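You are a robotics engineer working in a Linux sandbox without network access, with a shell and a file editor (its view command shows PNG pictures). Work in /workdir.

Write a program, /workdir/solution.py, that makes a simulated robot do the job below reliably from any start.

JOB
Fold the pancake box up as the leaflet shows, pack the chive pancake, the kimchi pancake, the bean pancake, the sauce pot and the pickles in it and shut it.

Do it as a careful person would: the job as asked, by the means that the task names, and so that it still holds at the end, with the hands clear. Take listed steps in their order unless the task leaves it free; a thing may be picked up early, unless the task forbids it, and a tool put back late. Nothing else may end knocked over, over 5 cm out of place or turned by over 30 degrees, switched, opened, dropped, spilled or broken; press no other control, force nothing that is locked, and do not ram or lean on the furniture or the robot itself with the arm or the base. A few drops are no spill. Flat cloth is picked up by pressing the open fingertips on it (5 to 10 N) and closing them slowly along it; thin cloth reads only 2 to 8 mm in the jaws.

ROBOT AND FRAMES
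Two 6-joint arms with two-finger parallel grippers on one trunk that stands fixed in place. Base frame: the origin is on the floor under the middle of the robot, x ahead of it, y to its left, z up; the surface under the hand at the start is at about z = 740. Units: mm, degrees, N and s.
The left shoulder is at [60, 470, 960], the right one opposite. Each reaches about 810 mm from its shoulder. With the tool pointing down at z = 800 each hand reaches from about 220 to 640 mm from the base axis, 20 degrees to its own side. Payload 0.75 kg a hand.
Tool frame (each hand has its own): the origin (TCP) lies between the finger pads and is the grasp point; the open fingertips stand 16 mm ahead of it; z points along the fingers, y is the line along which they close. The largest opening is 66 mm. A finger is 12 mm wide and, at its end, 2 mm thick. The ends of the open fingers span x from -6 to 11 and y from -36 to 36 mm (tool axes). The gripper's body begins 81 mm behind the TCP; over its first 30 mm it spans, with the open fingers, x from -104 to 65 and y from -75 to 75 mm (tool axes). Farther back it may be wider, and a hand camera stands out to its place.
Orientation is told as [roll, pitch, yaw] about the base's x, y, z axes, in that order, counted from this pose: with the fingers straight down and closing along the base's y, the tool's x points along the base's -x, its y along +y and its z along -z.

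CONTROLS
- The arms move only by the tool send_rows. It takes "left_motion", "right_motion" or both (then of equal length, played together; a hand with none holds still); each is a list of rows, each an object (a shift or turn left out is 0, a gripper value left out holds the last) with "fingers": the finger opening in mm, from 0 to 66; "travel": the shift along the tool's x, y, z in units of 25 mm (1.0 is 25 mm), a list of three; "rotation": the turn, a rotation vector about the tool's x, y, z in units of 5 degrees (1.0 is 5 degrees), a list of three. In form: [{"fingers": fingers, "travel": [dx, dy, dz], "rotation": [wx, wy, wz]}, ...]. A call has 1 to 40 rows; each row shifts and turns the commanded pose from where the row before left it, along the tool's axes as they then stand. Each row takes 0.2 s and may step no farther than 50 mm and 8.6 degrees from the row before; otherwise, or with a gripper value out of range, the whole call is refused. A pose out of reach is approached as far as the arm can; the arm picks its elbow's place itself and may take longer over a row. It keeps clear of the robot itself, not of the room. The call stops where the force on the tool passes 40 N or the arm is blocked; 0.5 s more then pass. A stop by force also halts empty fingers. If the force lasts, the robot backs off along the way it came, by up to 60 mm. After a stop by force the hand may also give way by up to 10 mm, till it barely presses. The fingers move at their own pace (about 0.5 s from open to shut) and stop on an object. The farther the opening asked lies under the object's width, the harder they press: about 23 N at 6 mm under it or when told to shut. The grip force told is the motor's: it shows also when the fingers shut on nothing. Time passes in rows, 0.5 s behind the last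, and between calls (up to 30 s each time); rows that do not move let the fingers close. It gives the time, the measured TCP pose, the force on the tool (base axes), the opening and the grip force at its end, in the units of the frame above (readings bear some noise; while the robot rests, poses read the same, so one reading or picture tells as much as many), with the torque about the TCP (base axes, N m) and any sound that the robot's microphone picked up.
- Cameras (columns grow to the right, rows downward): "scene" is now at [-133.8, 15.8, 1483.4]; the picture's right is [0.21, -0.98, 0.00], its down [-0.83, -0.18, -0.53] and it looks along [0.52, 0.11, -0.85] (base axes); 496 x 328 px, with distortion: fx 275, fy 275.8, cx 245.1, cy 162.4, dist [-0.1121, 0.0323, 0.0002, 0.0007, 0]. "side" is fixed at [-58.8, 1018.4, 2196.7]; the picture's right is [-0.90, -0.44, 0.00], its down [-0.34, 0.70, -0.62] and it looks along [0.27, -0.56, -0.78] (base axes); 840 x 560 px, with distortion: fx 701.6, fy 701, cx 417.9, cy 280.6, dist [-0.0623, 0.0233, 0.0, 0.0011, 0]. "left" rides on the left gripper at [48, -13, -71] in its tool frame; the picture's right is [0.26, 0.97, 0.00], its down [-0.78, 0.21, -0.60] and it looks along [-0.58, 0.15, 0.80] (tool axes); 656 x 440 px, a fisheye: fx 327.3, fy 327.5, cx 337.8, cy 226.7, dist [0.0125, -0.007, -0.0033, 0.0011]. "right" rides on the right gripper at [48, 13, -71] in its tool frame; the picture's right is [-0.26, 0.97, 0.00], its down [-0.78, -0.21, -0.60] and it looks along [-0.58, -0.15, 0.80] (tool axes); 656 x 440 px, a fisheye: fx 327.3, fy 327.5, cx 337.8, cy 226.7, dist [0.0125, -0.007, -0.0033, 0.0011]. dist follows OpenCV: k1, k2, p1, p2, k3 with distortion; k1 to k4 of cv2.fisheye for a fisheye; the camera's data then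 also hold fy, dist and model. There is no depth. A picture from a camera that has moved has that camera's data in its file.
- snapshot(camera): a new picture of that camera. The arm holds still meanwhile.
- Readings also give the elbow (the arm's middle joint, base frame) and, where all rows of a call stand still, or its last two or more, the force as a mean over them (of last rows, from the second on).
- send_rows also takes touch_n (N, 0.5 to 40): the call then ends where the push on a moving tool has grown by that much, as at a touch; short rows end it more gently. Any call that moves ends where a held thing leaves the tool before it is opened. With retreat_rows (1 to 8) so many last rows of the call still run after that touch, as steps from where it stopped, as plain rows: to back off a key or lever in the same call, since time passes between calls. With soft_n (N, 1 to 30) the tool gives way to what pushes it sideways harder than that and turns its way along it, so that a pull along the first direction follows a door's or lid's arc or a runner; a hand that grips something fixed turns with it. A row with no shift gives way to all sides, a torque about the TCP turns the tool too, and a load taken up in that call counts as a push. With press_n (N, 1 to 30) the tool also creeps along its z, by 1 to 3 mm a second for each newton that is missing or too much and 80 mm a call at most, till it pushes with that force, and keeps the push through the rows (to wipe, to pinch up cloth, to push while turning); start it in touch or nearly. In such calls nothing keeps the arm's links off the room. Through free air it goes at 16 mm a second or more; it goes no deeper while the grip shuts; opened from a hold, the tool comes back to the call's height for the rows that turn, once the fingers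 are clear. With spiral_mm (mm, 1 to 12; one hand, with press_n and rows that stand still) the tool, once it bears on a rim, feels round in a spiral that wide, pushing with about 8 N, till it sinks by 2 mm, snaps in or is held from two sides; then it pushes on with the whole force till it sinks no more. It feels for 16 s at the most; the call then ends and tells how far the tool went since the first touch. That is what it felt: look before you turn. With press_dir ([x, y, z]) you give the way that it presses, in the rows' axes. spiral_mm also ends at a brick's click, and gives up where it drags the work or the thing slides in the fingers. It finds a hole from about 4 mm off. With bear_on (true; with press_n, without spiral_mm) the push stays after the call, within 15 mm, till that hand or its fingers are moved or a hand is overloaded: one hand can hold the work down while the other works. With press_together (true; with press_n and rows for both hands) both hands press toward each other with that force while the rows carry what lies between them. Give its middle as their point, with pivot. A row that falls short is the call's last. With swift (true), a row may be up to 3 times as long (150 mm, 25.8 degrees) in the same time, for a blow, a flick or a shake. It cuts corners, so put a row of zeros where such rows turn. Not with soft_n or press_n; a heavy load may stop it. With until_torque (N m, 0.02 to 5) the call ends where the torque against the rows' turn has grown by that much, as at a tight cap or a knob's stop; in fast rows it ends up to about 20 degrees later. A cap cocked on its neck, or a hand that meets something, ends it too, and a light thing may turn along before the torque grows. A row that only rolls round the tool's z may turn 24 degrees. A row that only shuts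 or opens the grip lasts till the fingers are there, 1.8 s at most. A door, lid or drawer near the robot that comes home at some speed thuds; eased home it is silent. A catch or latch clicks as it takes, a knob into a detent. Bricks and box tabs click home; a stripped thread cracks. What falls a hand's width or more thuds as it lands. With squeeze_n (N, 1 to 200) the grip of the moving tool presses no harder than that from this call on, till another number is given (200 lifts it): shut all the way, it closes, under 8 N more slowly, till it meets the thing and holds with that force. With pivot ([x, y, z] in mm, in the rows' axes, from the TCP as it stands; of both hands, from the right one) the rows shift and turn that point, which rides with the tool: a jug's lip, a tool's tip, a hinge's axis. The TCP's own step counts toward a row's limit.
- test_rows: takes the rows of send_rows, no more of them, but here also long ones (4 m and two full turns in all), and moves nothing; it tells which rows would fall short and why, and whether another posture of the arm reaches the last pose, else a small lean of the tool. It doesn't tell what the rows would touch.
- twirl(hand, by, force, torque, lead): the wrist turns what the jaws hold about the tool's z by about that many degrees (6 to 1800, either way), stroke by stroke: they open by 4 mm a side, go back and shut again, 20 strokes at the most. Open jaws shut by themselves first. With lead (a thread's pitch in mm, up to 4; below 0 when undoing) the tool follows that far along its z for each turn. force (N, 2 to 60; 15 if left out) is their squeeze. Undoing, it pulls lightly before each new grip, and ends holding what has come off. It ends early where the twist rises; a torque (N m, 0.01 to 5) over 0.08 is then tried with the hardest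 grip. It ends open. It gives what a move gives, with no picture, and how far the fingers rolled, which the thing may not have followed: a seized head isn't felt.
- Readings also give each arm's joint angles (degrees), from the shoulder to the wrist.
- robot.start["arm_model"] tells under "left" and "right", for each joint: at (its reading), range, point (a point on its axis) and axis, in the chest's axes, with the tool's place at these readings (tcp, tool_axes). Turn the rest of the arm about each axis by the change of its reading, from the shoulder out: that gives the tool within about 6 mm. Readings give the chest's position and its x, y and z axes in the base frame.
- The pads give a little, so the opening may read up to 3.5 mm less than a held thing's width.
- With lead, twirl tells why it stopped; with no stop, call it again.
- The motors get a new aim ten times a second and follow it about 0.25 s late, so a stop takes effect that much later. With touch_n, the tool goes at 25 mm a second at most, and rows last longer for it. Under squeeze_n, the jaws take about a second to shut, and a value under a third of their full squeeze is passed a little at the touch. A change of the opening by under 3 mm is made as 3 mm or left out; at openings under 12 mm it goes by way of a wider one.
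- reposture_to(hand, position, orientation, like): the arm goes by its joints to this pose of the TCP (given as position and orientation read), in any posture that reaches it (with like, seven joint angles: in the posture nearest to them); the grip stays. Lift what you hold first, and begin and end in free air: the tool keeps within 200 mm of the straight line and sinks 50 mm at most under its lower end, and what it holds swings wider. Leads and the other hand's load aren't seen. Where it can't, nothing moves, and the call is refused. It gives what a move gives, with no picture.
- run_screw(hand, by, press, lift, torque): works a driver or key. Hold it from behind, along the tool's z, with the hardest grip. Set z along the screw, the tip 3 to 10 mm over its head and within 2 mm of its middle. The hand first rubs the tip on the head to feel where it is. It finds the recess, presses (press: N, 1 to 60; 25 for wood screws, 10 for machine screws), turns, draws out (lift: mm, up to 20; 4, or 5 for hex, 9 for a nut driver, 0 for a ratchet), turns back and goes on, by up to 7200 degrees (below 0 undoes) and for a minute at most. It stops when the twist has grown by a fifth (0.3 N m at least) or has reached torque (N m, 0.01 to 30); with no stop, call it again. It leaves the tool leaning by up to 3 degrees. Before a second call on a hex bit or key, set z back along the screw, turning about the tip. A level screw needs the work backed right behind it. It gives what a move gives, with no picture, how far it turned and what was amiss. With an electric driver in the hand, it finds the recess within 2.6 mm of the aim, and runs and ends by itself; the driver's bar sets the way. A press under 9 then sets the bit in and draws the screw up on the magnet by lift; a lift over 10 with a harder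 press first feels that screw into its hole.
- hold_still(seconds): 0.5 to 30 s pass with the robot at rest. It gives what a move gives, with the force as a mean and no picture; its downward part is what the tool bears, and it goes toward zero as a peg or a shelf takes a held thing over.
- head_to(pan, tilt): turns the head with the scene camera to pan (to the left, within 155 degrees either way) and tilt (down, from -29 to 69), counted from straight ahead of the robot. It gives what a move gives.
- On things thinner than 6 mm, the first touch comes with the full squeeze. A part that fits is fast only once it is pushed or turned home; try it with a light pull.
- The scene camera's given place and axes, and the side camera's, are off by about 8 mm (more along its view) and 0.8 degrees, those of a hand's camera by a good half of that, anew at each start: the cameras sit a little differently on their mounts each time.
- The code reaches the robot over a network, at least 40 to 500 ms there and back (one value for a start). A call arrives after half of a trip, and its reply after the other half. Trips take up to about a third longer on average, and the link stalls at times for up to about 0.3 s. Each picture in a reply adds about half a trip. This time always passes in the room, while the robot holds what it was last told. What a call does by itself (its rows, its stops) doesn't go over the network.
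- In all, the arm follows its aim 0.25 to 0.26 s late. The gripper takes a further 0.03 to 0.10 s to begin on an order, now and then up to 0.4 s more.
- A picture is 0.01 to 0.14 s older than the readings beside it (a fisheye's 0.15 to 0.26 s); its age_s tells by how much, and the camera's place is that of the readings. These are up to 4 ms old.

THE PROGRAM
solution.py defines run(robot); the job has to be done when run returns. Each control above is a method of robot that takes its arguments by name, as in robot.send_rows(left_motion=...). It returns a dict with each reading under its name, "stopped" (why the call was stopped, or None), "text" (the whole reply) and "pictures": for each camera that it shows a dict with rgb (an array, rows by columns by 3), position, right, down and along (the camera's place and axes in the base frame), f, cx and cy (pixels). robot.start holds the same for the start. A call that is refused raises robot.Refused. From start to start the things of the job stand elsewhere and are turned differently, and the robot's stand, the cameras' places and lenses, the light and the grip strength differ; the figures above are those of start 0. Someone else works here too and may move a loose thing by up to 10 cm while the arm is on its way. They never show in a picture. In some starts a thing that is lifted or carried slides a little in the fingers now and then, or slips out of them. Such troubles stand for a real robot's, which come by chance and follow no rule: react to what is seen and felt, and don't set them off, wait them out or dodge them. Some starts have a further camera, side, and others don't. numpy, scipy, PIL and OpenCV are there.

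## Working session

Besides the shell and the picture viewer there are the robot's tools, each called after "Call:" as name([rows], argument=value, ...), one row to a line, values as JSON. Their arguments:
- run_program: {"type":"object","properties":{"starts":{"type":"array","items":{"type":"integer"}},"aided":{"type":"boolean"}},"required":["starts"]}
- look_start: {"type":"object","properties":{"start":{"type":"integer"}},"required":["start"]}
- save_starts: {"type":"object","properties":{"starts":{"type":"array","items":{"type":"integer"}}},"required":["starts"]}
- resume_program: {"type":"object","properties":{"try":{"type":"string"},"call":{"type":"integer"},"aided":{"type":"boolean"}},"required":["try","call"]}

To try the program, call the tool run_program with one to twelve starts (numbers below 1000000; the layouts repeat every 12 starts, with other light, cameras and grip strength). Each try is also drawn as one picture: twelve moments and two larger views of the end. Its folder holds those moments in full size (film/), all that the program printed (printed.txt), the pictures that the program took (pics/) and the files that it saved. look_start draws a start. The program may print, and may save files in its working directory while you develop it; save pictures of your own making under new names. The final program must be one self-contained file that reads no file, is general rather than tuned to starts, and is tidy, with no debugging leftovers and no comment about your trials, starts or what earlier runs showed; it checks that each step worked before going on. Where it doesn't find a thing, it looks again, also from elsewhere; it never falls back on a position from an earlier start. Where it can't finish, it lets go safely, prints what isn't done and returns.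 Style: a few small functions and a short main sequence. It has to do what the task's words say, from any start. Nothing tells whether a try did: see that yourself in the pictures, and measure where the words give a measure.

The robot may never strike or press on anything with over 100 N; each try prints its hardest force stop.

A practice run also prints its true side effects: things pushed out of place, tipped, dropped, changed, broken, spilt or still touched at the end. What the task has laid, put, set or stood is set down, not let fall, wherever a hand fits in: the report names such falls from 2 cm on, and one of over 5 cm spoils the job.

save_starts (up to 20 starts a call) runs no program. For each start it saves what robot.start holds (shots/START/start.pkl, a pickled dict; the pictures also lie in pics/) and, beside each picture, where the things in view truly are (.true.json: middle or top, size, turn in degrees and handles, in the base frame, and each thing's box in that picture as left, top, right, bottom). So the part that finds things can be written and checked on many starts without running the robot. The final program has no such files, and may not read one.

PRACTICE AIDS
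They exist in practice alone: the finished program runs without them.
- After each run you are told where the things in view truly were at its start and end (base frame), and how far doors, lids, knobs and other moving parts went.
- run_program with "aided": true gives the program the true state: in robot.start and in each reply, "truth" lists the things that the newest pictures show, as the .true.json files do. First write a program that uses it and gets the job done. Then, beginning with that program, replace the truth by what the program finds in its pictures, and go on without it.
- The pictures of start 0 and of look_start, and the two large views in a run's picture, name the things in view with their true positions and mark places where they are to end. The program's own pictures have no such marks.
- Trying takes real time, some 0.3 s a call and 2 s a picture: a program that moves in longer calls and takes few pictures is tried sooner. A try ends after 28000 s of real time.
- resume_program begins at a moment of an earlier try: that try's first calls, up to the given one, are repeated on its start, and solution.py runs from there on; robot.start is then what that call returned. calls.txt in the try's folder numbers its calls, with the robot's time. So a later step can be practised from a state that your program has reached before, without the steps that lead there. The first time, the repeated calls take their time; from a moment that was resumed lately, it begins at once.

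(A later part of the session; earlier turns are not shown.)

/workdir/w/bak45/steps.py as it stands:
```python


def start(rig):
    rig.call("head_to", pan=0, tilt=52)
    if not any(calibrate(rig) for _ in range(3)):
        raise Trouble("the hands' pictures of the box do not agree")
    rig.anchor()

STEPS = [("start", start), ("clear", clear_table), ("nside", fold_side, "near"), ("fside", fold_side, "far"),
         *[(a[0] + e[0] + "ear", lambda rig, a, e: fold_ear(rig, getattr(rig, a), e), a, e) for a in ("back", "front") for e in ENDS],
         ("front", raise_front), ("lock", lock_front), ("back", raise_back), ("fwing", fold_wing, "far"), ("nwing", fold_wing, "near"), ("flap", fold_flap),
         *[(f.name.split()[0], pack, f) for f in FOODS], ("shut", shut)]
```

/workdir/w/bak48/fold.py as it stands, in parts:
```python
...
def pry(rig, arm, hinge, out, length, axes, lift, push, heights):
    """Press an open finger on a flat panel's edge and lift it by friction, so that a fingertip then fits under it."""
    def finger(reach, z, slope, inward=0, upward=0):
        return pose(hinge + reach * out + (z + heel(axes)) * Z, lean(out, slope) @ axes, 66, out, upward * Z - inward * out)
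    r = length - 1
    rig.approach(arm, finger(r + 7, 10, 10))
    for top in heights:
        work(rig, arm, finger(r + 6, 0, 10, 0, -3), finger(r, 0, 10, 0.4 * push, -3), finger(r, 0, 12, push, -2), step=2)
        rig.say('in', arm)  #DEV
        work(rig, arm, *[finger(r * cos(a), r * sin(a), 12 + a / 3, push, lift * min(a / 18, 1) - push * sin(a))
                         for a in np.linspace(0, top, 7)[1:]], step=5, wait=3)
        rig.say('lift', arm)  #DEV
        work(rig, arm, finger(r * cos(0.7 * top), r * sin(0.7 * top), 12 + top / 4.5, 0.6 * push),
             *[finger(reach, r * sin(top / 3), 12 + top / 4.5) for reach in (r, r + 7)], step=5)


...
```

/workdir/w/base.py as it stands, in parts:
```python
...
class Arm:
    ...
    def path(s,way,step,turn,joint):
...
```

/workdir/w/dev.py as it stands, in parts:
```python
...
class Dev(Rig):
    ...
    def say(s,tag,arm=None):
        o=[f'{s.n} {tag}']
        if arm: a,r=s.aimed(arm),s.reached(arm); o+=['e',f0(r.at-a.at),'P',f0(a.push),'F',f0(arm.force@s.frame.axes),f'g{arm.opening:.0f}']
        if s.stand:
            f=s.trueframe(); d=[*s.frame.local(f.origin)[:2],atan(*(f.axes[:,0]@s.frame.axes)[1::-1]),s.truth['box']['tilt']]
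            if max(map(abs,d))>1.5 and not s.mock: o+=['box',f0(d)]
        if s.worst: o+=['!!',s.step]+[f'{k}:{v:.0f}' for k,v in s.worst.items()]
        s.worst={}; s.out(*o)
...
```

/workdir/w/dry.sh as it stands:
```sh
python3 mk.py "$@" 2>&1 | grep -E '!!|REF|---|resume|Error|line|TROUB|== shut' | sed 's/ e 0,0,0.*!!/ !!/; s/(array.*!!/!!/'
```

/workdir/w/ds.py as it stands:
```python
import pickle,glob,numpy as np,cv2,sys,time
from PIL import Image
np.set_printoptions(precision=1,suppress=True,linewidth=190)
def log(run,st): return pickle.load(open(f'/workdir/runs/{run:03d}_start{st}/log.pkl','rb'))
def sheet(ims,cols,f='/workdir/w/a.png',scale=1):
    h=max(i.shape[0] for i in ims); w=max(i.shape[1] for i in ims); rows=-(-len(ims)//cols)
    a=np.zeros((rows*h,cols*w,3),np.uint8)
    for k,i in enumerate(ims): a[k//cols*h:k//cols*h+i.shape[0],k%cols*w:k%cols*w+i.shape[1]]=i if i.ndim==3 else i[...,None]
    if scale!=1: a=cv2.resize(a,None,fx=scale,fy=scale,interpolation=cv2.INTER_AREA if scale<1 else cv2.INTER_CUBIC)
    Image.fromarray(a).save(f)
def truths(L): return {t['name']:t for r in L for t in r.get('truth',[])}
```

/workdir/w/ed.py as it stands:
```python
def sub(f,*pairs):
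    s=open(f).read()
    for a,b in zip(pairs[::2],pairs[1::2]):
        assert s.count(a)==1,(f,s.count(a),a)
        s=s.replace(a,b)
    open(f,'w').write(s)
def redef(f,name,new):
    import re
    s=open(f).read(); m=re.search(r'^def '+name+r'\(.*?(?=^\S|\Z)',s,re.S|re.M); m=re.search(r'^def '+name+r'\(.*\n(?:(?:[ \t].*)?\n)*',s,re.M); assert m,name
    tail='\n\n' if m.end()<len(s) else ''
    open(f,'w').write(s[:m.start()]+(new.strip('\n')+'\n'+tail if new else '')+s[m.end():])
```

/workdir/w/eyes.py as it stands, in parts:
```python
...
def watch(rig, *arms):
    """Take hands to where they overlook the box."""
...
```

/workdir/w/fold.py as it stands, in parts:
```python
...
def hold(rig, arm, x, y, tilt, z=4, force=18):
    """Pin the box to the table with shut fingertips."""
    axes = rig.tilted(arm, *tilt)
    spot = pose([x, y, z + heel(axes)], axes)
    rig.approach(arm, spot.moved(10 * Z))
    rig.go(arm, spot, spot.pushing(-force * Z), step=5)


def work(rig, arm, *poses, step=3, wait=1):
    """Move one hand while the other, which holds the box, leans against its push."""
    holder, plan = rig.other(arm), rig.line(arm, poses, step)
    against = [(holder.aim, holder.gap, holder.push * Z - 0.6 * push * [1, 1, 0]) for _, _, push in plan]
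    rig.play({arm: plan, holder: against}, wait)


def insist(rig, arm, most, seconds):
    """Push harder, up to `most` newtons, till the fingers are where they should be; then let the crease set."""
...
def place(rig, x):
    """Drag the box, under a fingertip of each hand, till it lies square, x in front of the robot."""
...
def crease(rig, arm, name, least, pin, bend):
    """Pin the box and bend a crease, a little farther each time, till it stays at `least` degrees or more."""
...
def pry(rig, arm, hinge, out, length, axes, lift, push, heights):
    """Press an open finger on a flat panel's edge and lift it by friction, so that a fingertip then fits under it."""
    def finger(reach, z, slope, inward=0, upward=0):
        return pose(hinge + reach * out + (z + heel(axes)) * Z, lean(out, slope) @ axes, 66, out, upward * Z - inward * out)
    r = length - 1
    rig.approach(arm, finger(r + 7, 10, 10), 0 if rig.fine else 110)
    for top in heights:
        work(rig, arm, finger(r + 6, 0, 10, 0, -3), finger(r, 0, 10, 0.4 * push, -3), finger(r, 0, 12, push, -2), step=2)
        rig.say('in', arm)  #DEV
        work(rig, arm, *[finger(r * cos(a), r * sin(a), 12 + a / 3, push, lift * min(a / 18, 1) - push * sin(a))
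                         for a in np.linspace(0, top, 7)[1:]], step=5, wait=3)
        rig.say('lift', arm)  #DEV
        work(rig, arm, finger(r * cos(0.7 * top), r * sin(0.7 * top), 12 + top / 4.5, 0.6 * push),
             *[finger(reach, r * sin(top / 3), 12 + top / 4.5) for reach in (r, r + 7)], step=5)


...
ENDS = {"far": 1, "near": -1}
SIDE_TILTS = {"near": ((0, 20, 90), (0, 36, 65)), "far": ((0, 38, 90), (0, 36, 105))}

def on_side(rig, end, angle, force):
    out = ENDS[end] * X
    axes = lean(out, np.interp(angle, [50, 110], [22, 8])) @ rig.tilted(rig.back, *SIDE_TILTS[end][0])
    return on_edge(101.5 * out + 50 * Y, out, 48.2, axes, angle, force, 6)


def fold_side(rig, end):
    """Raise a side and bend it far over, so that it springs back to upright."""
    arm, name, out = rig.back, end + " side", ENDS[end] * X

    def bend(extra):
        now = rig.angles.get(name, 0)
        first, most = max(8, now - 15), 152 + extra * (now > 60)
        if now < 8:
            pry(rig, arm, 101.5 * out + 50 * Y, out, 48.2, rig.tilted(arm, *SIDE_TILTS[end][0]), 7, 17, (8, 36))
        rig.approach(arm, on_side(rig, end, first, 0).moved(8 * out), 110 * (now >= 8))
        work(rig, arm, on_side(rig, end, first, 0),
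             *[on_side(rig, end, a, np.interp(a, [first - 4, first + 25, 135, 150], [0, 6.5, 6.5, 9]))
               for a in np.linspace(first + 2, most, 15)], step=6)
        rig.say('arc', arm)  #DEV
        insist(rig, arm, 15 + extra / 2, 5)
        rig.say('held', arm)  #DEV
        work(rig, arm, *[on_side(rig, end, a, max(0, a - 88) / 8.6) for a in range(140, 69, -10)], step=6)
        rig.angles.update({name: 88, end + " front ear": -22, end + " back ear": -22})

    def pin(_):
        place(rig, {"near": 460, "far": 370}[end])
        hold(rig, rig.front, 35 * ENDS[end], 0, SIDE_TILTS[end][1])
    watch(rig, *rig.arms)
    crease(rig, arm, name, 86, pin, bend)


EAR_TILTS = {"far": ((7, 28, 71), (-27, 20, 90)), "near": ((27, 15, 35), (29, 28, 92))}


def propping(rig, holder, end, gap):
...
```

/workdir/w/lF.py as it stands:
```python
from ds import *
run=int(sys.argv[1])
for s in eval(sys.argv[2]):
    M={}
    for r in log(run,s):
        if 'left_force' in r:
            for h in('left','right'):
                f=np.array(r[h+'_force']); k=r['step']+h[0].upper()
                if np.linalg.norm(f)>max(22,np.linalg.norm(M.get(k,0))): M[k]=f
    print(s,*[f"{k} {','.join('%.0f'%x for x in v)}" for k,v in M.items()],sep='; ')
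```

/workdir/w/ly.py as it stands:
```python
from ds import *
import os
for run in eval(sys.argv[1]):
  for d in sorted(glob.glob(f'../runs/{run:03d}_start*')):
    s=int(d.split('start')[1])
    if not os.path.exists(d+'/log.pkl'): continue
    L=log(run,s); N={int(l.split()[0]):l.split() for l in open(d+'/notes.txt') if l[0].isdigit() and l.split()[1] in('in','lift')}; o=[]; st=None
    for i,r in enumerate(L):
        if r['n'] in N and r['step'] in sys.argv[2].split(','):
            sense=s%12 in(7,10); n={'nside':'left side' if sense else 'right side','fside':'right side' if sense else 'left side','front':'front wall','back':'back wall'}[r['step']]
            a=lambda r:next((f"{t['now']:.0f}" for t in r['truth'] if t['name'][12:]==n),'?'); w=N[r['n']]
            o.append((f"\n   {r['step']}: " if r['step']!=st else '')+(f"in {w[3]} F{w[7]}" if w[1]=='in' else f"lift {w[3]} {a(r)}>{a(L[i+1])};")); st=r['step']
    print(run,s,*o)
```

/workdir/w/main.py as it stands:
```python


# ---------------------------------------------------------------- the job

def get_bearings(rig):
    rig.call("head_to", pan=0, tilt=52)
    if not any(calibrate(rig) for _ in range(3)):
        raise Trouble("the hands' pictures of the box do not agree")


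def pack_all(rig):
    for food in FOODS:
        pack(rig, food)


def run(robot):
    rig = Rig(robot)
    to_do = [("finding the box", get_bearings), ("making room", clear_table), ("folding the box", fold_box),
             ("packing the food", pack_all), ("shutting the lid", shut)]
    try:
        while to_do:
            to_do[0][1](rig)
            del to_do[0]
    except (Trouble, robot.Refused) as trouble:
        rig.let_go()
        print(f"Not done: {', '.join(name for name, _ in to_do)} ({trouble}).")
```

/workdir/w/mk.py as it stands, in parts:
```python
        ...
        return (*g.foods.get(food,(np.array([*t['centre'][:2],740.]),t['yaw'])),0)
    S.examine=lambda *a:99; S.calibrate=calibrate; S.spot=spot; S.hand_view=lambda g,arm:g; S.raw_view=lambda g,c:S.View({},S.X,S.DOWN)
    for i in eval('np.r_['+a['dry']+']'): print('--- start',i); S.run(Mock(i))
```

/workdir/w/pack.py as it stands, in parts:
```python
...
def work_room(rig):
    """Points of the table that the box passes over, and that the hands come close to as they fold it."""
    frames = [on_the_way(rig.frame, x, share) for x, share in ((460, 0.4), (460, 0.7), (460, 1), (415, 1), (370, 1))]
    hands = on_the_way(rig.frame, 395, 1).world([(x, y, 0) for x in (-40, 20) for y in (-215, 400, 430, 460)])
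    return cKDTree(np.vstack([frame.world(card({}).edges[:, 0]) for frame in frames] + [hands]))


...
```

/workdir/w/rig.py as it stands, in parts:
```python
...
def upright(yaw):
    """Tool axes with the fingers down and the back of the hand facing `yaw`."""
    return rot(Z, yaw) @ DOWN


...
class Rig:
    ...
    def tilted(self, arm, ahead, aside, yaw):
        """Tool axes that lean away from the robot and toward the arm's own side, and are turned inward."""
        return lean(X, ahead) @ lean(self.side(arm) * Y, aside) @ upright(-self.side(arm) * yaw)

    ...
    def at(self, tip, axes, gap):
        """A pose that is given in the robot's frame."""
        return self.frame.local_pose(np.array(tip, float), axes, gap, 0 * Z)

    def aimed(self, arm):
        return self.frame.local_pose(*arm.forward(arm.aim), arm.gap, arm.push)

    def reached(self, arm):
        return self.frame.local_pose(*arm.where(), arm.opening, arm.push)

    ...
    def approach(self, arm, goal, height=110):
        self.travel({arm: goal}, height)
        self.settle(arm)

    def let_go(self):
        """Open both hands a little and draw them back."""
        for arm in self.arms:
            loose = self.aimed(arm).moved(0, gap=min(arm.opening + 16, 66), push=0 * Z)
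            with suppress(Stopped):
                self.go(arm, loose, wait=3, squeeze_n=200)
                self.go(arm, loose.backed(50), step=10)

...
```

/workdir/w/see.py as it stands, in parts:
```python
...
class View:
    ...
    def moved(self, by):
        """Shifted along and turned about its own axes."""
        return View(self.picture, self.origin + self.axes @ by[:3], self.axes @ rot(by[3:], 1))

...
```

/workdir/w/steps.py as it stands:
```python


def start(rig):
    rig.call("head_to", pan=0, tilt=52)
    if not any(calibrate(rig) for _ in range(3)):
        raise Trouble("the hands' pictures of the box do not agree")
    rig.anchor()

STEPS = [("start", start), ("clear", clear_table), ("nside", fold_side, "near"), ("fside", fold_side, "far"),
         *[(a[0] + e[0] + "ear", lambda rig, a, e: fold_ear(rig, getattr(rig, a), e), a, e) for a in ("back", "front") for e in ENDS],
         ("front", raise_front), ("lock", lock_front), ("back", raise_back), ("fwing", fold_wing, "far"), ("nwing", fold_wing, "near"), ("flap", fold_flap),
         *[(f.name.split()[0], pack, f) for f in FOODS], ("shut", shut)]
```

```bash
cd /workdir/w; export OMP_NUM_THREADS=1; grep -E "def hold|hold\(rig, rig.front, 35" ../runs/045_start104/solution.py; grep STOP ../runs/04[58]_start*/notes.txt | grep -v "left the tool" | cut -c9-130; python3 lF.py 48 120,121,124,128 | cut -c1-400;  python3 lF.py 45 104,101,106 | cut -c1-200
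```

```text
def hold(rig, arm, x, y, tilt, z=4, force=18):
        hold(rig, rig.front, 35 * ENDS[end], 0, SIDE_TILTS[end][1], force=23)
045_start104/notes.txt:  STOP 73 stopped in row 7 (left hand): the force on the tool passed its limit at 40 N (the reading
045_start104/notes.txt:  STOP 168 stopped in row 10 (left hand): the force on the tool passed its limit at 40 N (the readi
045_start104/notes.txt:  STOP 467 stopped in row 33 (right hand): the arm was blocked; the commanded pose is now the measu
045_start106/notes.txt:  STOP 321 stopped in row 26 (right hand): the force on the tool passed its limit at 45 N (the read
045_start106/notes.txt:  STOP 322 stopped in row 16 (right hand): the force on the tool passed its limit at 40 N (the read
045_start106/notes.txt:  STOP 324 stopped in row 3 (right hand): the force on the tool passed its limit at 43 N (the readi
045_start108/notes.txt:  STOP 293 stopped in row 3 (left hand): the force on the tool passed its limit at 53 N (the readin
045_start108/notes.txt:  STOP 294 stopped in row 28 (left hand): the force on the tool passed its limit at 48 N (the readi
045_start108/notes.txt:  STOP 295 stopped in row 31 (left hand): the force on the tool passed its limit at 40 N (the readi
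045_start108/notes.txt:  STOP 328 stopped in row 25 (left hand): the force on the tool passed its limit at 47 N (the readi
045_start108/notes.txt:  STOP 329 stopped in row 16 (left hand): the force on the tool passed its limit at 46 N (the readi
045_start108/notes.txt:  STOP 331 stopped in row 4 (left hand): the force on the tool passed its limit at 46 N (the readin
045_start108/notes.txt:  STOP 362 stopped in row 25 (left hand): the force on the tool passed its limit at 49 N (the readi
045_start108/notes.txt:  STOP 363 stopped in row 16 (left hand): the force on the tool passed its limit at 40 N (the readi
045_start108/notes.txt:  STOP 365 stopped in row 3 (left hand): the force on the tool passed its limit at 44 N (the readin
045_start110/notes.txt:  STOP 454 stopped in row 32 (right hand): the arm was blocked; the commanded pose is now the measu
048_start120/notes.txt:  STOP 672 stopped in row 23 (right hand): the force on the tool passed its limit at 40 N (the read
048_start120/notes.txt:  STOP 690 stopped in row 25 (right hand): the force on the tool passed its limit at 40 N (the read
120; nsideL -6,6,24; nsideR -11,-10,22; fsideL -11,4,26; bnearL -7,8,23; ffearR -5,-3,22; fnearR -9,-11,24; frontR -5,-8,22; lockR 0,1,24; lockL -2,4,26; backL -3,4,23; fwingL -3,4,24
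121; nsideL -2,5,26; nsideR -10,-11,21; fsideL -9,4,25; bnearL -8,8,22; fnearR -7,-7,23; frontR -3,-8,23; lockL -2,1,32; backL -4,3,25; fwingL -3,3,25
124; nsideL -2,4,26; nsideR -12,-12,20; fsideL -11,6,27
128; nsideL 9,0,24; nsideR -11,-10,19; fsideL -13,5,23; bnearL -9,10,24; ffearR -3,-2,22; fnearR -9,-11,24; frontR -7,-9,24; lockR 1,1,24; lockL 6,-6,36; backL -3,8,24; fwingL -4,4,24
104; nsideL 2,0,29; nsideR -8,-15,21; fsideL -13,4,31; bnearL -7,8,22; ffearR -4,-4,25; fnearR -14,-14,34; frontR -8,-11,24; lockL -0,-0,32; backL 2,-1,25; fwingL 2,-2,23
101; nsideL 11,-3,29; nsideR -13,-10,19; fsideL -12,6,30; bfearL -5,4,23; bnearL -10,9,23; ffearR -6,-7,21; fnearL -14,25,13; fnearR -10,-9,26; frontR 1,-5,24; lockL 1,-0,30; backL -0,-0,23; fwingL -1
106; nsideR -1,-5,32; nsideL -13,11,20; fsideR -13,-7,29; bfearR -8,-7,22; bnearR -10,-9,23; ffearL -7,7,22; fnearL -8,12,25; frontL 5,-5,26; lockL 1,-2,26; lockR -3,-2,29
```

```bash
cd /workdir/w; export OMP_NUM_THREADS=1; python3 ly.py 45,48 front,back | tr -s ' \n' ' ' | sed 's/ 4[58] 1/\n&/g'; echo; for d in ../runs/048_start{120,121,128}; do awk '/== fnear/,/== back/' $d/notes.txt | grep -E " (up|tap|over) |look" | sed -E 's/ box .*//; s/ P .*//; s/^[0-9]+ //' | tr '\n' ';'; echo; done
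```

```text
45 101 front: in 2,0,1 F3,-5,-1 lift -9,14,0 2>2; in 1,1,1 F5,-4,0 lift 0,6,1 27>10; back: in 0,1,0 F2,5,5 lift -1,-4,-1 ?>?;
 45 103 front: in -2,-2,1 F2,-6,2 lift -12,16,2 0>0; in 0,-1,0 F5,-5,-1 lift -4,6,1 26>10; back: in 1,1,1 F0,7,1 lift -3,-11,2 ?>?; in 1,-4,1 F1,4,0 lift -1,-11,1 ?>?; in 1,-4,0 F2,4,-1 lift 1,-11,1 ?>?;
 45 104 front: in -1,0,0 F3,-5,0 lift -4,7,4 32>13; in -2,9,3 F5,1,-3 lift -7,11,2 38>16; in -3,11,4 F3,3,-4 lift -7,12,2 38>18; back: in 1,1,1 F1,7,5 lift -5,-10,-1 ?>?; in -1,-1,1 F-1,6,11 lift -4,-10,-3 ?>?; in -2,-2,1 F1,4,3 lift -5,-10,-3 ?>?;
 45 106 front: in 1,0,1 F2,-6,3 lift -10,16,1 0>0; in 2,0,0 F3,-5,0 lift -10,14,0 2>2; in 1,1,1 F5,-5,1 lift -4,9,0 30>12;
 45 108 front: in -1,0,1 F4,-5,0 lift -11,13,1 1>1; in -1,0,1 F4,-3,0 lift -3,3,-1 26>10;
 45 110 front: in -5,0,0 F5,-3,-4 lift -13,13,1 0>0; in -3,0,0 F7,-2,-4 lift -12,14,3 0>0; in -5,0,0 F4,-3,-5 lift -13,13,1 0>0; in 0,0,0 F4,-6,-1 lift -4,12,1 33>14; in -2,11,4 F5,1,-4 lift -9,15,0 39>17; in -3,13,2 F6,2,-4 lift -9,16,0 40>19; back: in -2,1,1 F1,7,5 lift -2,-4,0 ?>?;
 48 120 front: in -1,-1,0 F4,-4,-1 lift -1,-1,-3 4>1; in 1,0,0 F3,-4,0 lift -2,5,-1 25>9; back: in 0,1,0 F1,5,3 lift -7,-10,1 ?>?;
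 48 121 front: in 0,-1,2 F3,-8,2 lift 0,-1,-2 4>1; in 0,0,2 F2,-6,2 lift -1,5,2 23>8; back: in -1,1,-1 F2,6,6 lift 0,-6,1 ?>?;
 48 123
 48 124
 48 128 front: in 1,0,0 F2,-7,2 lift 1,0,-1 4>1; in 0,0,0 F2,-5,0 lift -1,6,2 24>9; back: in 0,3,0 F0,9,6 lift -1,-5,1 ?>?;
 48 129 
look[287] ;look[127] ;up e 0,0,-1;look[144] front=46/46;tap e 1,2,3;tap e -11,1,1;over e -1,-1,-1;look[122] front=86/89;look[115] ;up e 3,3,-2;look[130] back=34/34;
look[121] ;up e -2,2,0;look[135] front=48/47;tap e 0,1,1;tap e -11,3,3;over e 1,0,0;look[106] far back ear=90/94 front=86/90;look[111] far back ear=90/94 front=86/90;look[112] far back ear=90/94 front=86/90;look[113] far back ear=90/94;up e 4,1,0;look[125] back=28/29;
look[114] ;up e 1,2,0;look[135] front=48/47;tap e -1,4,3;tap e -9,3,4;over e 3,0,1;look[84] near back ear=90/97 far back ear=90/95 front=90/90;look[83] near back ear=90/97 far back ear=90/95 front=86/90;look[84] near back ear=90/97 far back ear=90/95 front=86/90;look[78] near back ear=90/97 far back ear=90/95;up e 1,1,-1;look[95] near back ear=90/97 far back ear=90/95 back=27;
```

```bash
cd /workdir/w; export OMP_NUM_THREADS=1; cat > /tmp/e.py <<'E'
import sys; sys.path.insert(0,'/workdir/w')
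from ed import *
sub('fold.py',"rig.approach(arm, finger(r + 7, 10, 10), 0 if rig.fine else 110)","rig.approach(arm, finger(r + 7, 10, 10))")
redef('fold.py','fold_side','''def fold_side(rig, end):
    """Raise a side and bend it far over, so that it springs back to upright."""
    arm, name, out = rig.back, end + " side", ENDS[end] * X

    def pin(_):
        place(rig, {"near": 460, "far": 358}[end])
        hold(rig, rig.front, 35 * ENDS[end], 0, SIDE_TILTS[end][1])

    def lift_edge(extra):
        pry(rig, arm, 101.5 * out + 14 * Y, out, 48.2, rig.tilted(arm, *SIDE_TILTS[end][2]), 7, 16 + extra / 4, (36,))
        rig.angles[name] = 9

    def bend(extra):
        if rig.angles.get(name, 0) < 7:
            crease(rig, arm, name, 7, pin, lift_edge)
        first, most = max(8, rig.angles[name] - 15), 153 + extra * (rig.angles[name] > 60)
        rig.approach(arm, on_side(rig, end, first, 0).moved(8 * out))
        work(rig, arm, on_side(rig, end, first, 0),
             *[on_side(rig, end, a, np.interp(a, [first - 4, first + 25, 135, 150], [0, 6.5, 6.5, 9]))
               for a in np.linspace(first + 2, most, 15)], step=6)
        rig.say('arc', arm)  #DEV
        if rig.reached(arm).at[2] > rig.aimed(arm).at[2] - 8:
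            insist(rig, arm, 15 + extra / 2, 5)
            rig.say('held', arm)  #DEV
            rig.angles.update({name: 88, end + " front ear": -22, end + " back ear": -22})
        work(rig, arm, *[on_side(rig, end, a, max(0, a - 88) / 8.6) for a in range(140, 69, -10)], step=6)
    watch(rig, *rig.arms)
    crease(rig, arm, name, 86, pin, bend)
''')
sub('fold.py','SIDE_TILTS = {"near": ((0, 20, 90), (0, 36, 65)), "far": ((0, 38, 90), (0, 36, 105))}','SIDE_TILTS = {"near": ((0, 20, 90), (0, 36, 65), (0, 31, 90)), "far": ((0, 38, 90), (0, 36, 105), (0, 38, 90))}')
sub('pack.py','(415, 1), (370, 1)','(410, 1), (358, 1)')
sub('mk.py',"S.examine=lambda *a:99;","S.share_seen=lambda *a:1; S.examine=lambda *a:99;")
E
python3 /tmp/e.py; time sh dry.sh steps.py dry=0,7 | cut -c1-110
```

```text
--- start 0
37 holding 1.00 46.0 3.0 !! clear Bleaf:-8
57 in !! nside hands:20
58 lift !! nside Bsing:3
61 look !! nside Bsing:3 hands:20
64 arc !! nside Bplat:43 hands:25
82 in !! fside hands:18
86 look !! fside Bq2:4 hands:19
176 tap !! lock Fcard:7
198 press !! lock hands:23
205 look !! back hands:17
221 grip !! fwing Breach:5 Bleaf:7
222 twist !! fwing Bleaf:7 Bcard:5
227 look !! fwing Bcard:5
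233 squeeze !! fwing Bcard:2
237 look !! fwing Bcard:2
242 twist !! nwing Bcard:5
247 look !! nwing Bcard:5
253 squeeze !! nwing Bcard:8
257 look !! nwing Bcard:9
262 twist !! flap Bcard:2
267 look !! flap Bcard:2
290 look !! kimchi Freach:7
339 holding 1.00 46.0 3.0 !! sauce Breach:-1
359 holding 1.00 46.0 3.0 !! pickles Breach:12
375 at140 !! shut Bcard:1
382 fork !! shut hands:20
384 push !! shut hands:24
391 look !! shut Freach:3
391 == shut t=1743
--- start 7
31 there 1.00 !! clear Bleaf:-40
32 down !! clear Bleaf:-50
33 grip 47.6 0.0 !! clear Bleaf:-50
34 holding 1.00 47.6 0.0 !! clear Bleaf:-48
37 holding 1.00 47.6 0.0 !! clear Bleaf:-39
45 place 41 20.0 !! nside Freach:5
49 drag !! nside Freach:8
57 in !! nside hands:20
58 lift !! nside Bsing:3
61 look !! nside Bsing:3 hands:20
64 arc !! nside Bplat:43 hands:25
82 in !! fside hands:18
86 look !! fside Bq2:4 hands:19
176 tap !! lock Fcard:7
198 press !! lock hands:23
205 look !! back hands:17
221 grip !! fwing Breach:5 Bleaf:7
222 twist !! fwing Bleaf:7 Bcard:5
227 look !! fwing Bcard:5
233 squeeze !! fwing Bcard:2
237 look !! fwing Bcard:2
242 twist !! nwing Bcard:5
247 look !! nwing Bcard:5
253 squeeze !! nwing Bcard:8
257 look !! nwing Bcard:9
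262 twist !! flap Bcard:2
267 look !! flap Bcard:2
282 holding 1.00 46.0 3.0 !! chive Breach:-2
291 look !! kimchi Breach:7
322 holding 1.00 47.6 0.0 !! bean Breach:-2
333 locate sauce pot !! sauce Fleaf:-20
335 there 1.00 !! sauce Fleaf:-101
336 down !! sauce Fleaf:-111
337 grip 46.0 3.0 !! sauce Fleaf:-107
338 holding 1.00 46.0 3.0 !! sauce Fleaf:-105
341 holding 1.00 46.0 3.0 !! sauce Fleaf:-96
354 there 1.00 !! sauce Fleaf:-19
355 down !! sauce Fleaf:-29
356 grip 46.0 3.0 !! sauce Fleaf:-29
357 holding 1.00 46.0 3.0 !! sauce Fleaf:-27
360 holding 1.00 46.0 3.0 !! sauce Fleaf:-18
395 at140 !! shut Bcard:1
402 fork !! shut hands:20
404 push !! shut hands:24
411 look !! shut Freach:3
411 == shut t=1820
real	1m26.372s
user	1m25.098s
sys	0m0.172s
```

```bash
cd /workdir/w; export OMP_NUM_THREADS=1; cat > /tmp/e.py <<'E'
import sys; sys.path.insert(0,'/workdir/w')
from ed import *
sub('fold.py','SIDE_TILTS = {"near": ((0, 20, 90), (0, 36, 65), (0, 31, 90)), "far": ((0, 38, 90), (0, 36, 105), (0, 38, 90))}','SIDE_TILTS = {"near": ((0, 20, 90), (0, 36, 65)), "far": ((0, 38, 90), (0, 36, 105))}',
'14 * Y, out, 48.2, rig.tilted(arm, *SIDE_TILTS[end][2])','22 * Y, out, 48.2, rig.tilted(arm, *SIDE_TILTS[end][0])','"far": 358','"far": 362')
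sub('pack.py','(358, 1)','(362, 1)')
E
python3 /tmp/e.py; sh dry.sh steps.py dry=0 until=fside | cut -c1-110; cat see.py
```

```text
--- start 0
37 holding 1.00 46.0 3.0 !! clear Bleaf:-8
57 in !! nside hands:24
64 arc !! nside Bplat:43 hands:25
82 in !! fside hands:22
86 look !! fside hands:23


# ---------------------------------------------------------------- pictures

@dataclass
class View:
    """A picture with its camera's place and axes."""
    picture: dict
    origin: np.ndarray
    axes: np.ndarray

    def moved(self, by):
        """Shifted along and turned about its own axes."""
        return View(self.picture, self.origin + self.axes @ by[:3], self.axes @ rot(by[3:], 1))

    def pixels(self, points):
        p, k = self.picture, self.picture["dist"]
        x, y, z = np.moveaxis((points - self.origin) @ self.axes, -1, 0)
        radius = np.hypot(x, y) + 1e-9
        angle = np.arctan2(radius, z)
        if p["model"] == "fisheye":
            spread = angle * np.polyval([*k[::-1], 1], np.minimum(angle, 1.5) ** 2)
        else:
            slope = np.tan(np.minimum(angle, 1.2))
            spread = slope * np.polyval([k[4], k[1], k[0], 1], slope ** 2)
        return np.stack([p["cx"] + p["f"] * spread * x / radius, p["cy"] + p["fy"] * spread * y / radius], -1)

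    def colours(self, pixels):
        """The colours at a grid of pixels; black outside the picture."""
        return cv2.remap(self.picture["rgb"].astype(np.float32), pixels.astype(np.float32), None, cv2.INTER_LINEAR)

    def across(self, edges):
        """Where edge points show, and which way is outward there."""
        at, along, out = (self.pixels(edges[:, 0] + 0.1 * way) for way in (0, edges[:, 1], edges[:, 2]))
        normals = unit(along - at)[:, ::-1] * [1, -1]
        return at, normals * np.sign(((out - at) * normals).sum(1))[:, None]


def view_of(picture):
    axes = Rotation.from_matrix(np.c_[picture["right"], picture["down"], picture["along"]]).as_matrix()
    return View(picture, np.array(picture["position"], float), axes)


def brown_ends(inside, drop, outside):
    """How sharply brown, yellow or orange gives way to the grey of the table, whatever shadow lies on it."""
    tint = outside[..., 0] / (outside[..., 2] + 1)
    plain = (inside[..., 0] > 1.22 * tint * inside[..., 2]) & (inside[..., 0] > 50) & (outside[..., 2] > 40) & (tint < 1.7)
    return plain * (drop[..., 0] - tint * drop[..., 2]) / (inside[..., 0] + 1)


def black_ends(inside, drop, outside):
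    """How sharply a black finger gives way to something light."""
    return (inside[..., 0] < 70) * (outside[..., 0] > 85) * drop[..., 0] / -200


@dataclass
class Shape:
    """Edge points (each a place, a way along and a way out), and the convex solids (normals, levels) they bound."""
    edges: np.ndarray
    solids: list
    contrast: object = brown_ends

    def placed(self, origin, axes):
        return Shape(self.edges @ axes.T + np.outer(X, origin),
                     [(normals @ axes.T, levels + normals @ axes.T @ origin) for normals, levels in self.solids],
                     self.contrast)

    def within(self, frame):
        return self.placed(frame.origin, frame.axes)

    def depth(self, origin, rays):
        """How far each ray gets before it meets the shape."""
        depth = np.full(len(rays), np.inf)
        for normals, levels in self.solids:
            rates = rays @ normals.T + 1e-12
            meets = (levels - normals @ origin) / rates
            enters, leaves = np.where(rates < 0, meets, 0).max(1), np.where(rates > 0, meets, np.inf).min(1)
            depth = np.where(enters < leaves, np.minimum(depth, enters), depth)
        return depth

    def outline(self, view):
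        """Which edge points lie on the outline in this view."""
        rays = unit(self.edges[:, 0] - view.origin)
        aside = unit(np.cross(rays, self.edges[:, 1]))
        aside *= np.sign((aside * self.edges[:, 2]).sum(1))[:, None] / view.picture["f"]
        return np.flatnonzero(np.all([np.isinf(self.depth(view.origin, rays + k * aside)) for k in (0.05, 3, 7)], 0))


def joined(shapes):
    return Shape(np.vstack([s.edges for s in shapes]), [solid for s in shapes for solid in s.solids])


def plate(outline, low, high):
    """A convex outline given thickness."""
    corners = np.c_[outline, np.zeros(len(outline))]
    edges, normals, levels = [], [Z, -Z], [high, -low]
    for a, b in zip(corners, np.roll(corners, -1, 0)):
        out = unit(np.cross(b - a, Z))
        out *= np.sign(out @ (a - corners.mean(0)))
        normals.append(out)
        levels.append(out @ a)
        for at in np.linspace(a, b, 2 * int(np.linalg.norm(b - a) / 7) + 1)[1::2]:
            edges += [(at + high * Z, unit(b - a), out + Z), (at + low * Z, unit(b - a), out - Z)]
    return Shape(np.array(edges), [(np.array(normals), np.array(levels))])


PLATES = {name: plate(panel[3], 0, 3) for name, panel in PANELS.items()}


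def card(angles, names=PANELS):
    """Panels of the box, in its frame, with the creases at these angles."""
    shapes = []
    for name in names:
        origin, *ends = folded(name, np.array([0 * Z, X, Y, Z]), angles)
        shapes.append(PLATES[name].placed(origin, (ends - origin).T))
    return joined(shapes)


def finger_edges(gap):
    """The fingers' edges as their own camera sees them, in the tool's frame."""
    lines = (((-0.97, -0.08, 16.38), (-21.3, 5.2, -44), -X), ((-0.97, -0.08, 16.38), (11.5, -0.08, 16.38), Z),
             ((9.27, 0.32, 16.38), (21.6, 25.9, -44), (1, 0.3, 0.3)))
    edges = np.array([(a + s * (b - a) + gap / 2 * Y, unit(b - a), out)
                      for a, b, out in np.array(lines) for s in np.linspace(0.1, 0.72, 10)])
    return Shape(np.vstack([edges, edges * [1, -1, 1]]), [], black_ends)


def sight(view, shape, reach):
    """Which of a shape's edge points are found within `reach` pixels, where, and the edges' normals there."""
    chosen = shape.outline(view)
    at, normals = view.across(shape.edges[chosen])
    if not len(chosen):
        return chosen, at, normals
    steps = np.arange(-reach - 5, reach + 5.1, 0.5)
    spots = at[:, None] + steps[:, None] * normals[:, None]
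    colours = np.mean([view.colours(spots + k * normals[:, None, ::-1] * [1, -1]) for k in range(-2, 3)], 0)
    score = shape.contrast(colours[:, :-20], colours[:, 8:-12] - colours[:, 12:-8], colours[:, 20:])
    peak = score[:, 1:-1].argmax(1)
    before, top, after = (score[np.arange(len(peak)), peak + k] for k in range(3))
    offset = steps[peak + 11] + 0.25 * (after - before) / np.maximum(2 * top - before - after, 1e-6)
    good = (top > 0.05) & (top >= np.maximum(before, after)) & (np.minimum(before, after) > 0)
    return chosen[good], (at + offset[:, None] * normals)[good], normals[good]


def fit(scene, spreads, reaches):
    """The values for which the (view, shape) pairs of scene(values) agree best, their doubts, and how many
    edge points agree in each pair."""
    spreads = np.array(spreads, float)
    values = 0 * spreads
    for reach in reaches:
        found = [sight(view, shape, reach) for view, shape in scene(values)]

        def misses(values):
            return [((view.pixels(shape.edges[chosen, 0]) - at) * normals).sum(1)
                    for (view, shape), (chosen, at, normals) in zip(scene(values), found)]
        miss = np.concatenate(misses(values))
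        slopes = np.array([np.concatenate(misses(values + step)) - miss for step in np.diag(spreads) / 100]) * 100
        change = 0 * spreads
        for scale in np.geomspace(reach, reach / 6, 12):
            weights = 0.03 * scale ** 2 / (scale ** 2 + (miss + change @ slopes) ** 2) ** 2
            doubt = np.linalg.inv(slopes * weights @ slopes.T + np.eye(len(values)))
            change = -doubt @ (slopes * weights @ miss + values / spreads)
        values = values + change * spreads
    return values, spreads * np.sqrt(np.diag(doubt)), [int((abs(miss) < 1.5).sum()) for miss in misses(values)]


GRID = 4.0
PLAN = np.stack(np.meshgrid(np.arange(-100, 1000, GRID), np.arange(-760, 760, GRID), TABLE, indexing="ij"), -1)[:, :, 0]


def tints(colours):
    """How much redder than blue, and than green, colours are."""
    red, green, blue = np.moveaxis(np.log(colours + 4), -1, 0)
    return red - blue, red - green


def search(view, parts, frames):
    """Slide the box over the table from each of these frames; the frame in which it covers the most brown."""
    colours = view.colours(view.pixels(PLAN))
    warm, ruddy = tints(colours)
    lit = (colours[..., 1] > 50) & (PLAN[..., 0] > 180) & (PLAN[..., 0] < 700) & (abs(PLAN[..., 1]) < 550)
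    grey, brown = np.percentile(warm[lit], [40, 95])
    brownness = np.float32(lit * np.clip((warm - (grey + brown) / 2) / 0.1, -1, 1))
    best = -np.inf, None
    for frame in frames:
        covered = np.zeros(PLAN.shape[:2], np.float32)
        for part in parts:
            points = frame.world(part.edges[:, 0]) - view.origin
            shadow = view.origin + points * (TABLE - view.origin[2]) / points[:, 2:]
            cv2.fillConvexPoly(covered, cv2.convexHull(np.int32((shadow - PLAN[0, 0])[:, 1::-1] / GRID + 0.5)), 1)
        left, top, width, height = cv2.boundingRect(np.uint8(covered))
        scores = cv2.matchTemplate(brownness, covered[top:top + height, left:left + width], cv2.TM_CCORR)
        row, column = np.unravel_index(scores.argmax(), scores.shape)
        if (score := scores.max() / covered.sum()) > best[0]:
            best = score, Frame(frame.origin + GRID * np.array([row - top, column - left, 0]), frame.axes[:, 1])
    return best


HUES = {"grey": (0, 0), "brown": (0.5, 0.18), "yellow": (1.04, 0.27), "red": (1.22, 0.78), "green": (0.34, -0.3)}


@dataclass(frozen=True)
class Food:
    """A thing to pack: its size, and the hues and size of the patch that it shows from above."""
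    name: str
    length: float
    width: float
    height: float
    hues: tuple
    patch: tuple


FOODS = [Food("chive pancake", 100, 50, 17, ("yellow", "green"), (98, 48)),
         Food("kimchi pancake", 100, 50, 17, ("red",), (98, 48)),
         Food("bean pancake", 56, 56, 17, ("yellow",), (53, 53)),
         Food("sauce pot", 51, 51, 25, ("reddish",), (34, 26)),
         Food("pickles", 51, 51, 25, ("greenish",), (34, 26))]
FINE_PLAN = np.stack(np.meshgrid(np.arange(190, 850.0), np.arange(-720, 720.0), TABLE), -1)[:, :, 0]


def showing(view, hues, darkest=40):
    """The view with its picture turned into 1 where it has one of these hues, and 0 elsewhere."""
    colours = cv2.GaussianBlur(view.picture["rgb"].astype(np.float32), (0, 0), 0.7)
    tint = np.dstack(tints(colours))
    greys = tint[(tint[..., 0] < 0.62) & (abs(colours[..., 0] - 160) < 85)]
    warm, ruddy = np.moveaxis(tint - np.median([*greys[::50], (0.37, 0.18)], 0), -1, 0)
    nearest = np.argmin([(warm - a) ** 2 + (ruddy - b) ** 2 for a, b in HUES.values()], 0)
    kinds = {hue: nearest == index for index, hue in enumerate(HUES)}
    kinds.update(reddish=ruddy > 0.45 * warm + 0.06, greenish=(ruddy < 0.2 * warm - 0.08) & (warm > -0.05))
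    marks = np.any([kinds[hue] for hue in hues], 0) & (colours.max(-1) > darkest)
    return View({**view.picture, "rgb": marks}, view.origin, view.axes)


def table_top(view):
    """Points that lie well within the table's edges."""
    bare = np.uint8(showing(view, ("grey",), 70).colours(view.pixels(PLAN)) * (abs(PLAN[..., 0] - 440) < 200) > 0.5)
    bare = cv2.morphologyEx(cv2.medianBlur(bare, 5), cv2.MORPH_OPEN, np.ones((23, 23)), borderValue=0)
    cv2.fillConvexPoly(bare, cv2.convexHull(cv2.findNonZero(bare)), 1)
    return PLAN[cv2.erode(bare, np.ones((25, 25))) > 0]


def spot(view, food, floor=0, beside=()):
    """Where a food lies: its middle, the yaw of its length, and the mm by which its size is off; or None."""
    top, marked = view.pixels(FINE_PLAN + (floor + food.height) * Z), showing(view, food.hues)
    patch = marked.colours(top) > 0.5
    if food.patch[0] > food.length - 10:
        patch &= marked.colours(view.pixels(FINE_PLAN + (floor + 4) * Z)) > 0.5
    patch = np.uint8(patch)
    for other, middle, yaw in beside:
        corners = cv2.boxPoints((tuple((middle - FINE_PLAN[0, 0])[:2]), (other.length + 4, other.width + 4), float(yaw)))
        cv2.fillConvexPoly(patch, np.int32(corners + 0.5), 0)
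    patch = cv2.morphologyEx(patch, cv2.MORPH_CLOSE, np.ones((9, 9)))
    plain, found = showing(view, ("grey", "brown"), 65).colours(top), []
    for contour in cv2.findContours(patch, cv2.RETR_EXTERNAL, cv2.CHAIN_APPROX_NONE)[0]:
        (x, y), (a, b), yaw = cv2.minAreaRect(contour)
        off = abs(np.array([max(a, b), min(a, b)]) - food.patch)
        if (off < 0.22 * np.array(food.patch)).all() and cv2.contourArea(contour) > 0.68 * a * b:
            ring = np.int32(contour[:, 0] + 5 * unit(contour[:, 0] - (x, y)))
            if plain.take(ring @ [1, patch.shape[1]], mode="clip").mean() > 0.5:
                found.append((FINE_PLAN[0, 0] + (x, y, floor), yaw + 90 * (b > a), off.max()))
    return min(found, key=lambda place: place[2], default=None)


def share_seen(view, food, middle, yaw):
    """The share of a food's top that has the food's hues, if it lies at this place."""
    along, across = 0.45 * food.length - 0.45 * food.width + 0.33 * food.patch[1], 0.33 * food.patch[1]
    top = [(a, b, food.height) for a in np.linspace(-along, along, 15) for b in np.linspace(-across, across, 15)]
    return showing(view, food.hues).colours(view.pixels(middle + top @ rot(Z, yaw).T)[None]).mean()
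```

```bash
cd /workdir/w; export OMP_NUM_THREADS=1; cat > /tmp/e.py <<'E'
import sys; sys.path.insert(0,'/workdir/w')
from ed import *
sub('main.py','''        rig.let_go()
        print(''','''        with suppress(Trouble, robot.Refused):
            rig.let_go()
            watch(rig, *rig.arms)
        print(''')
E
python3 /tmp/e.py; python3 mk.py steps.py
```

```text
(no output)
```

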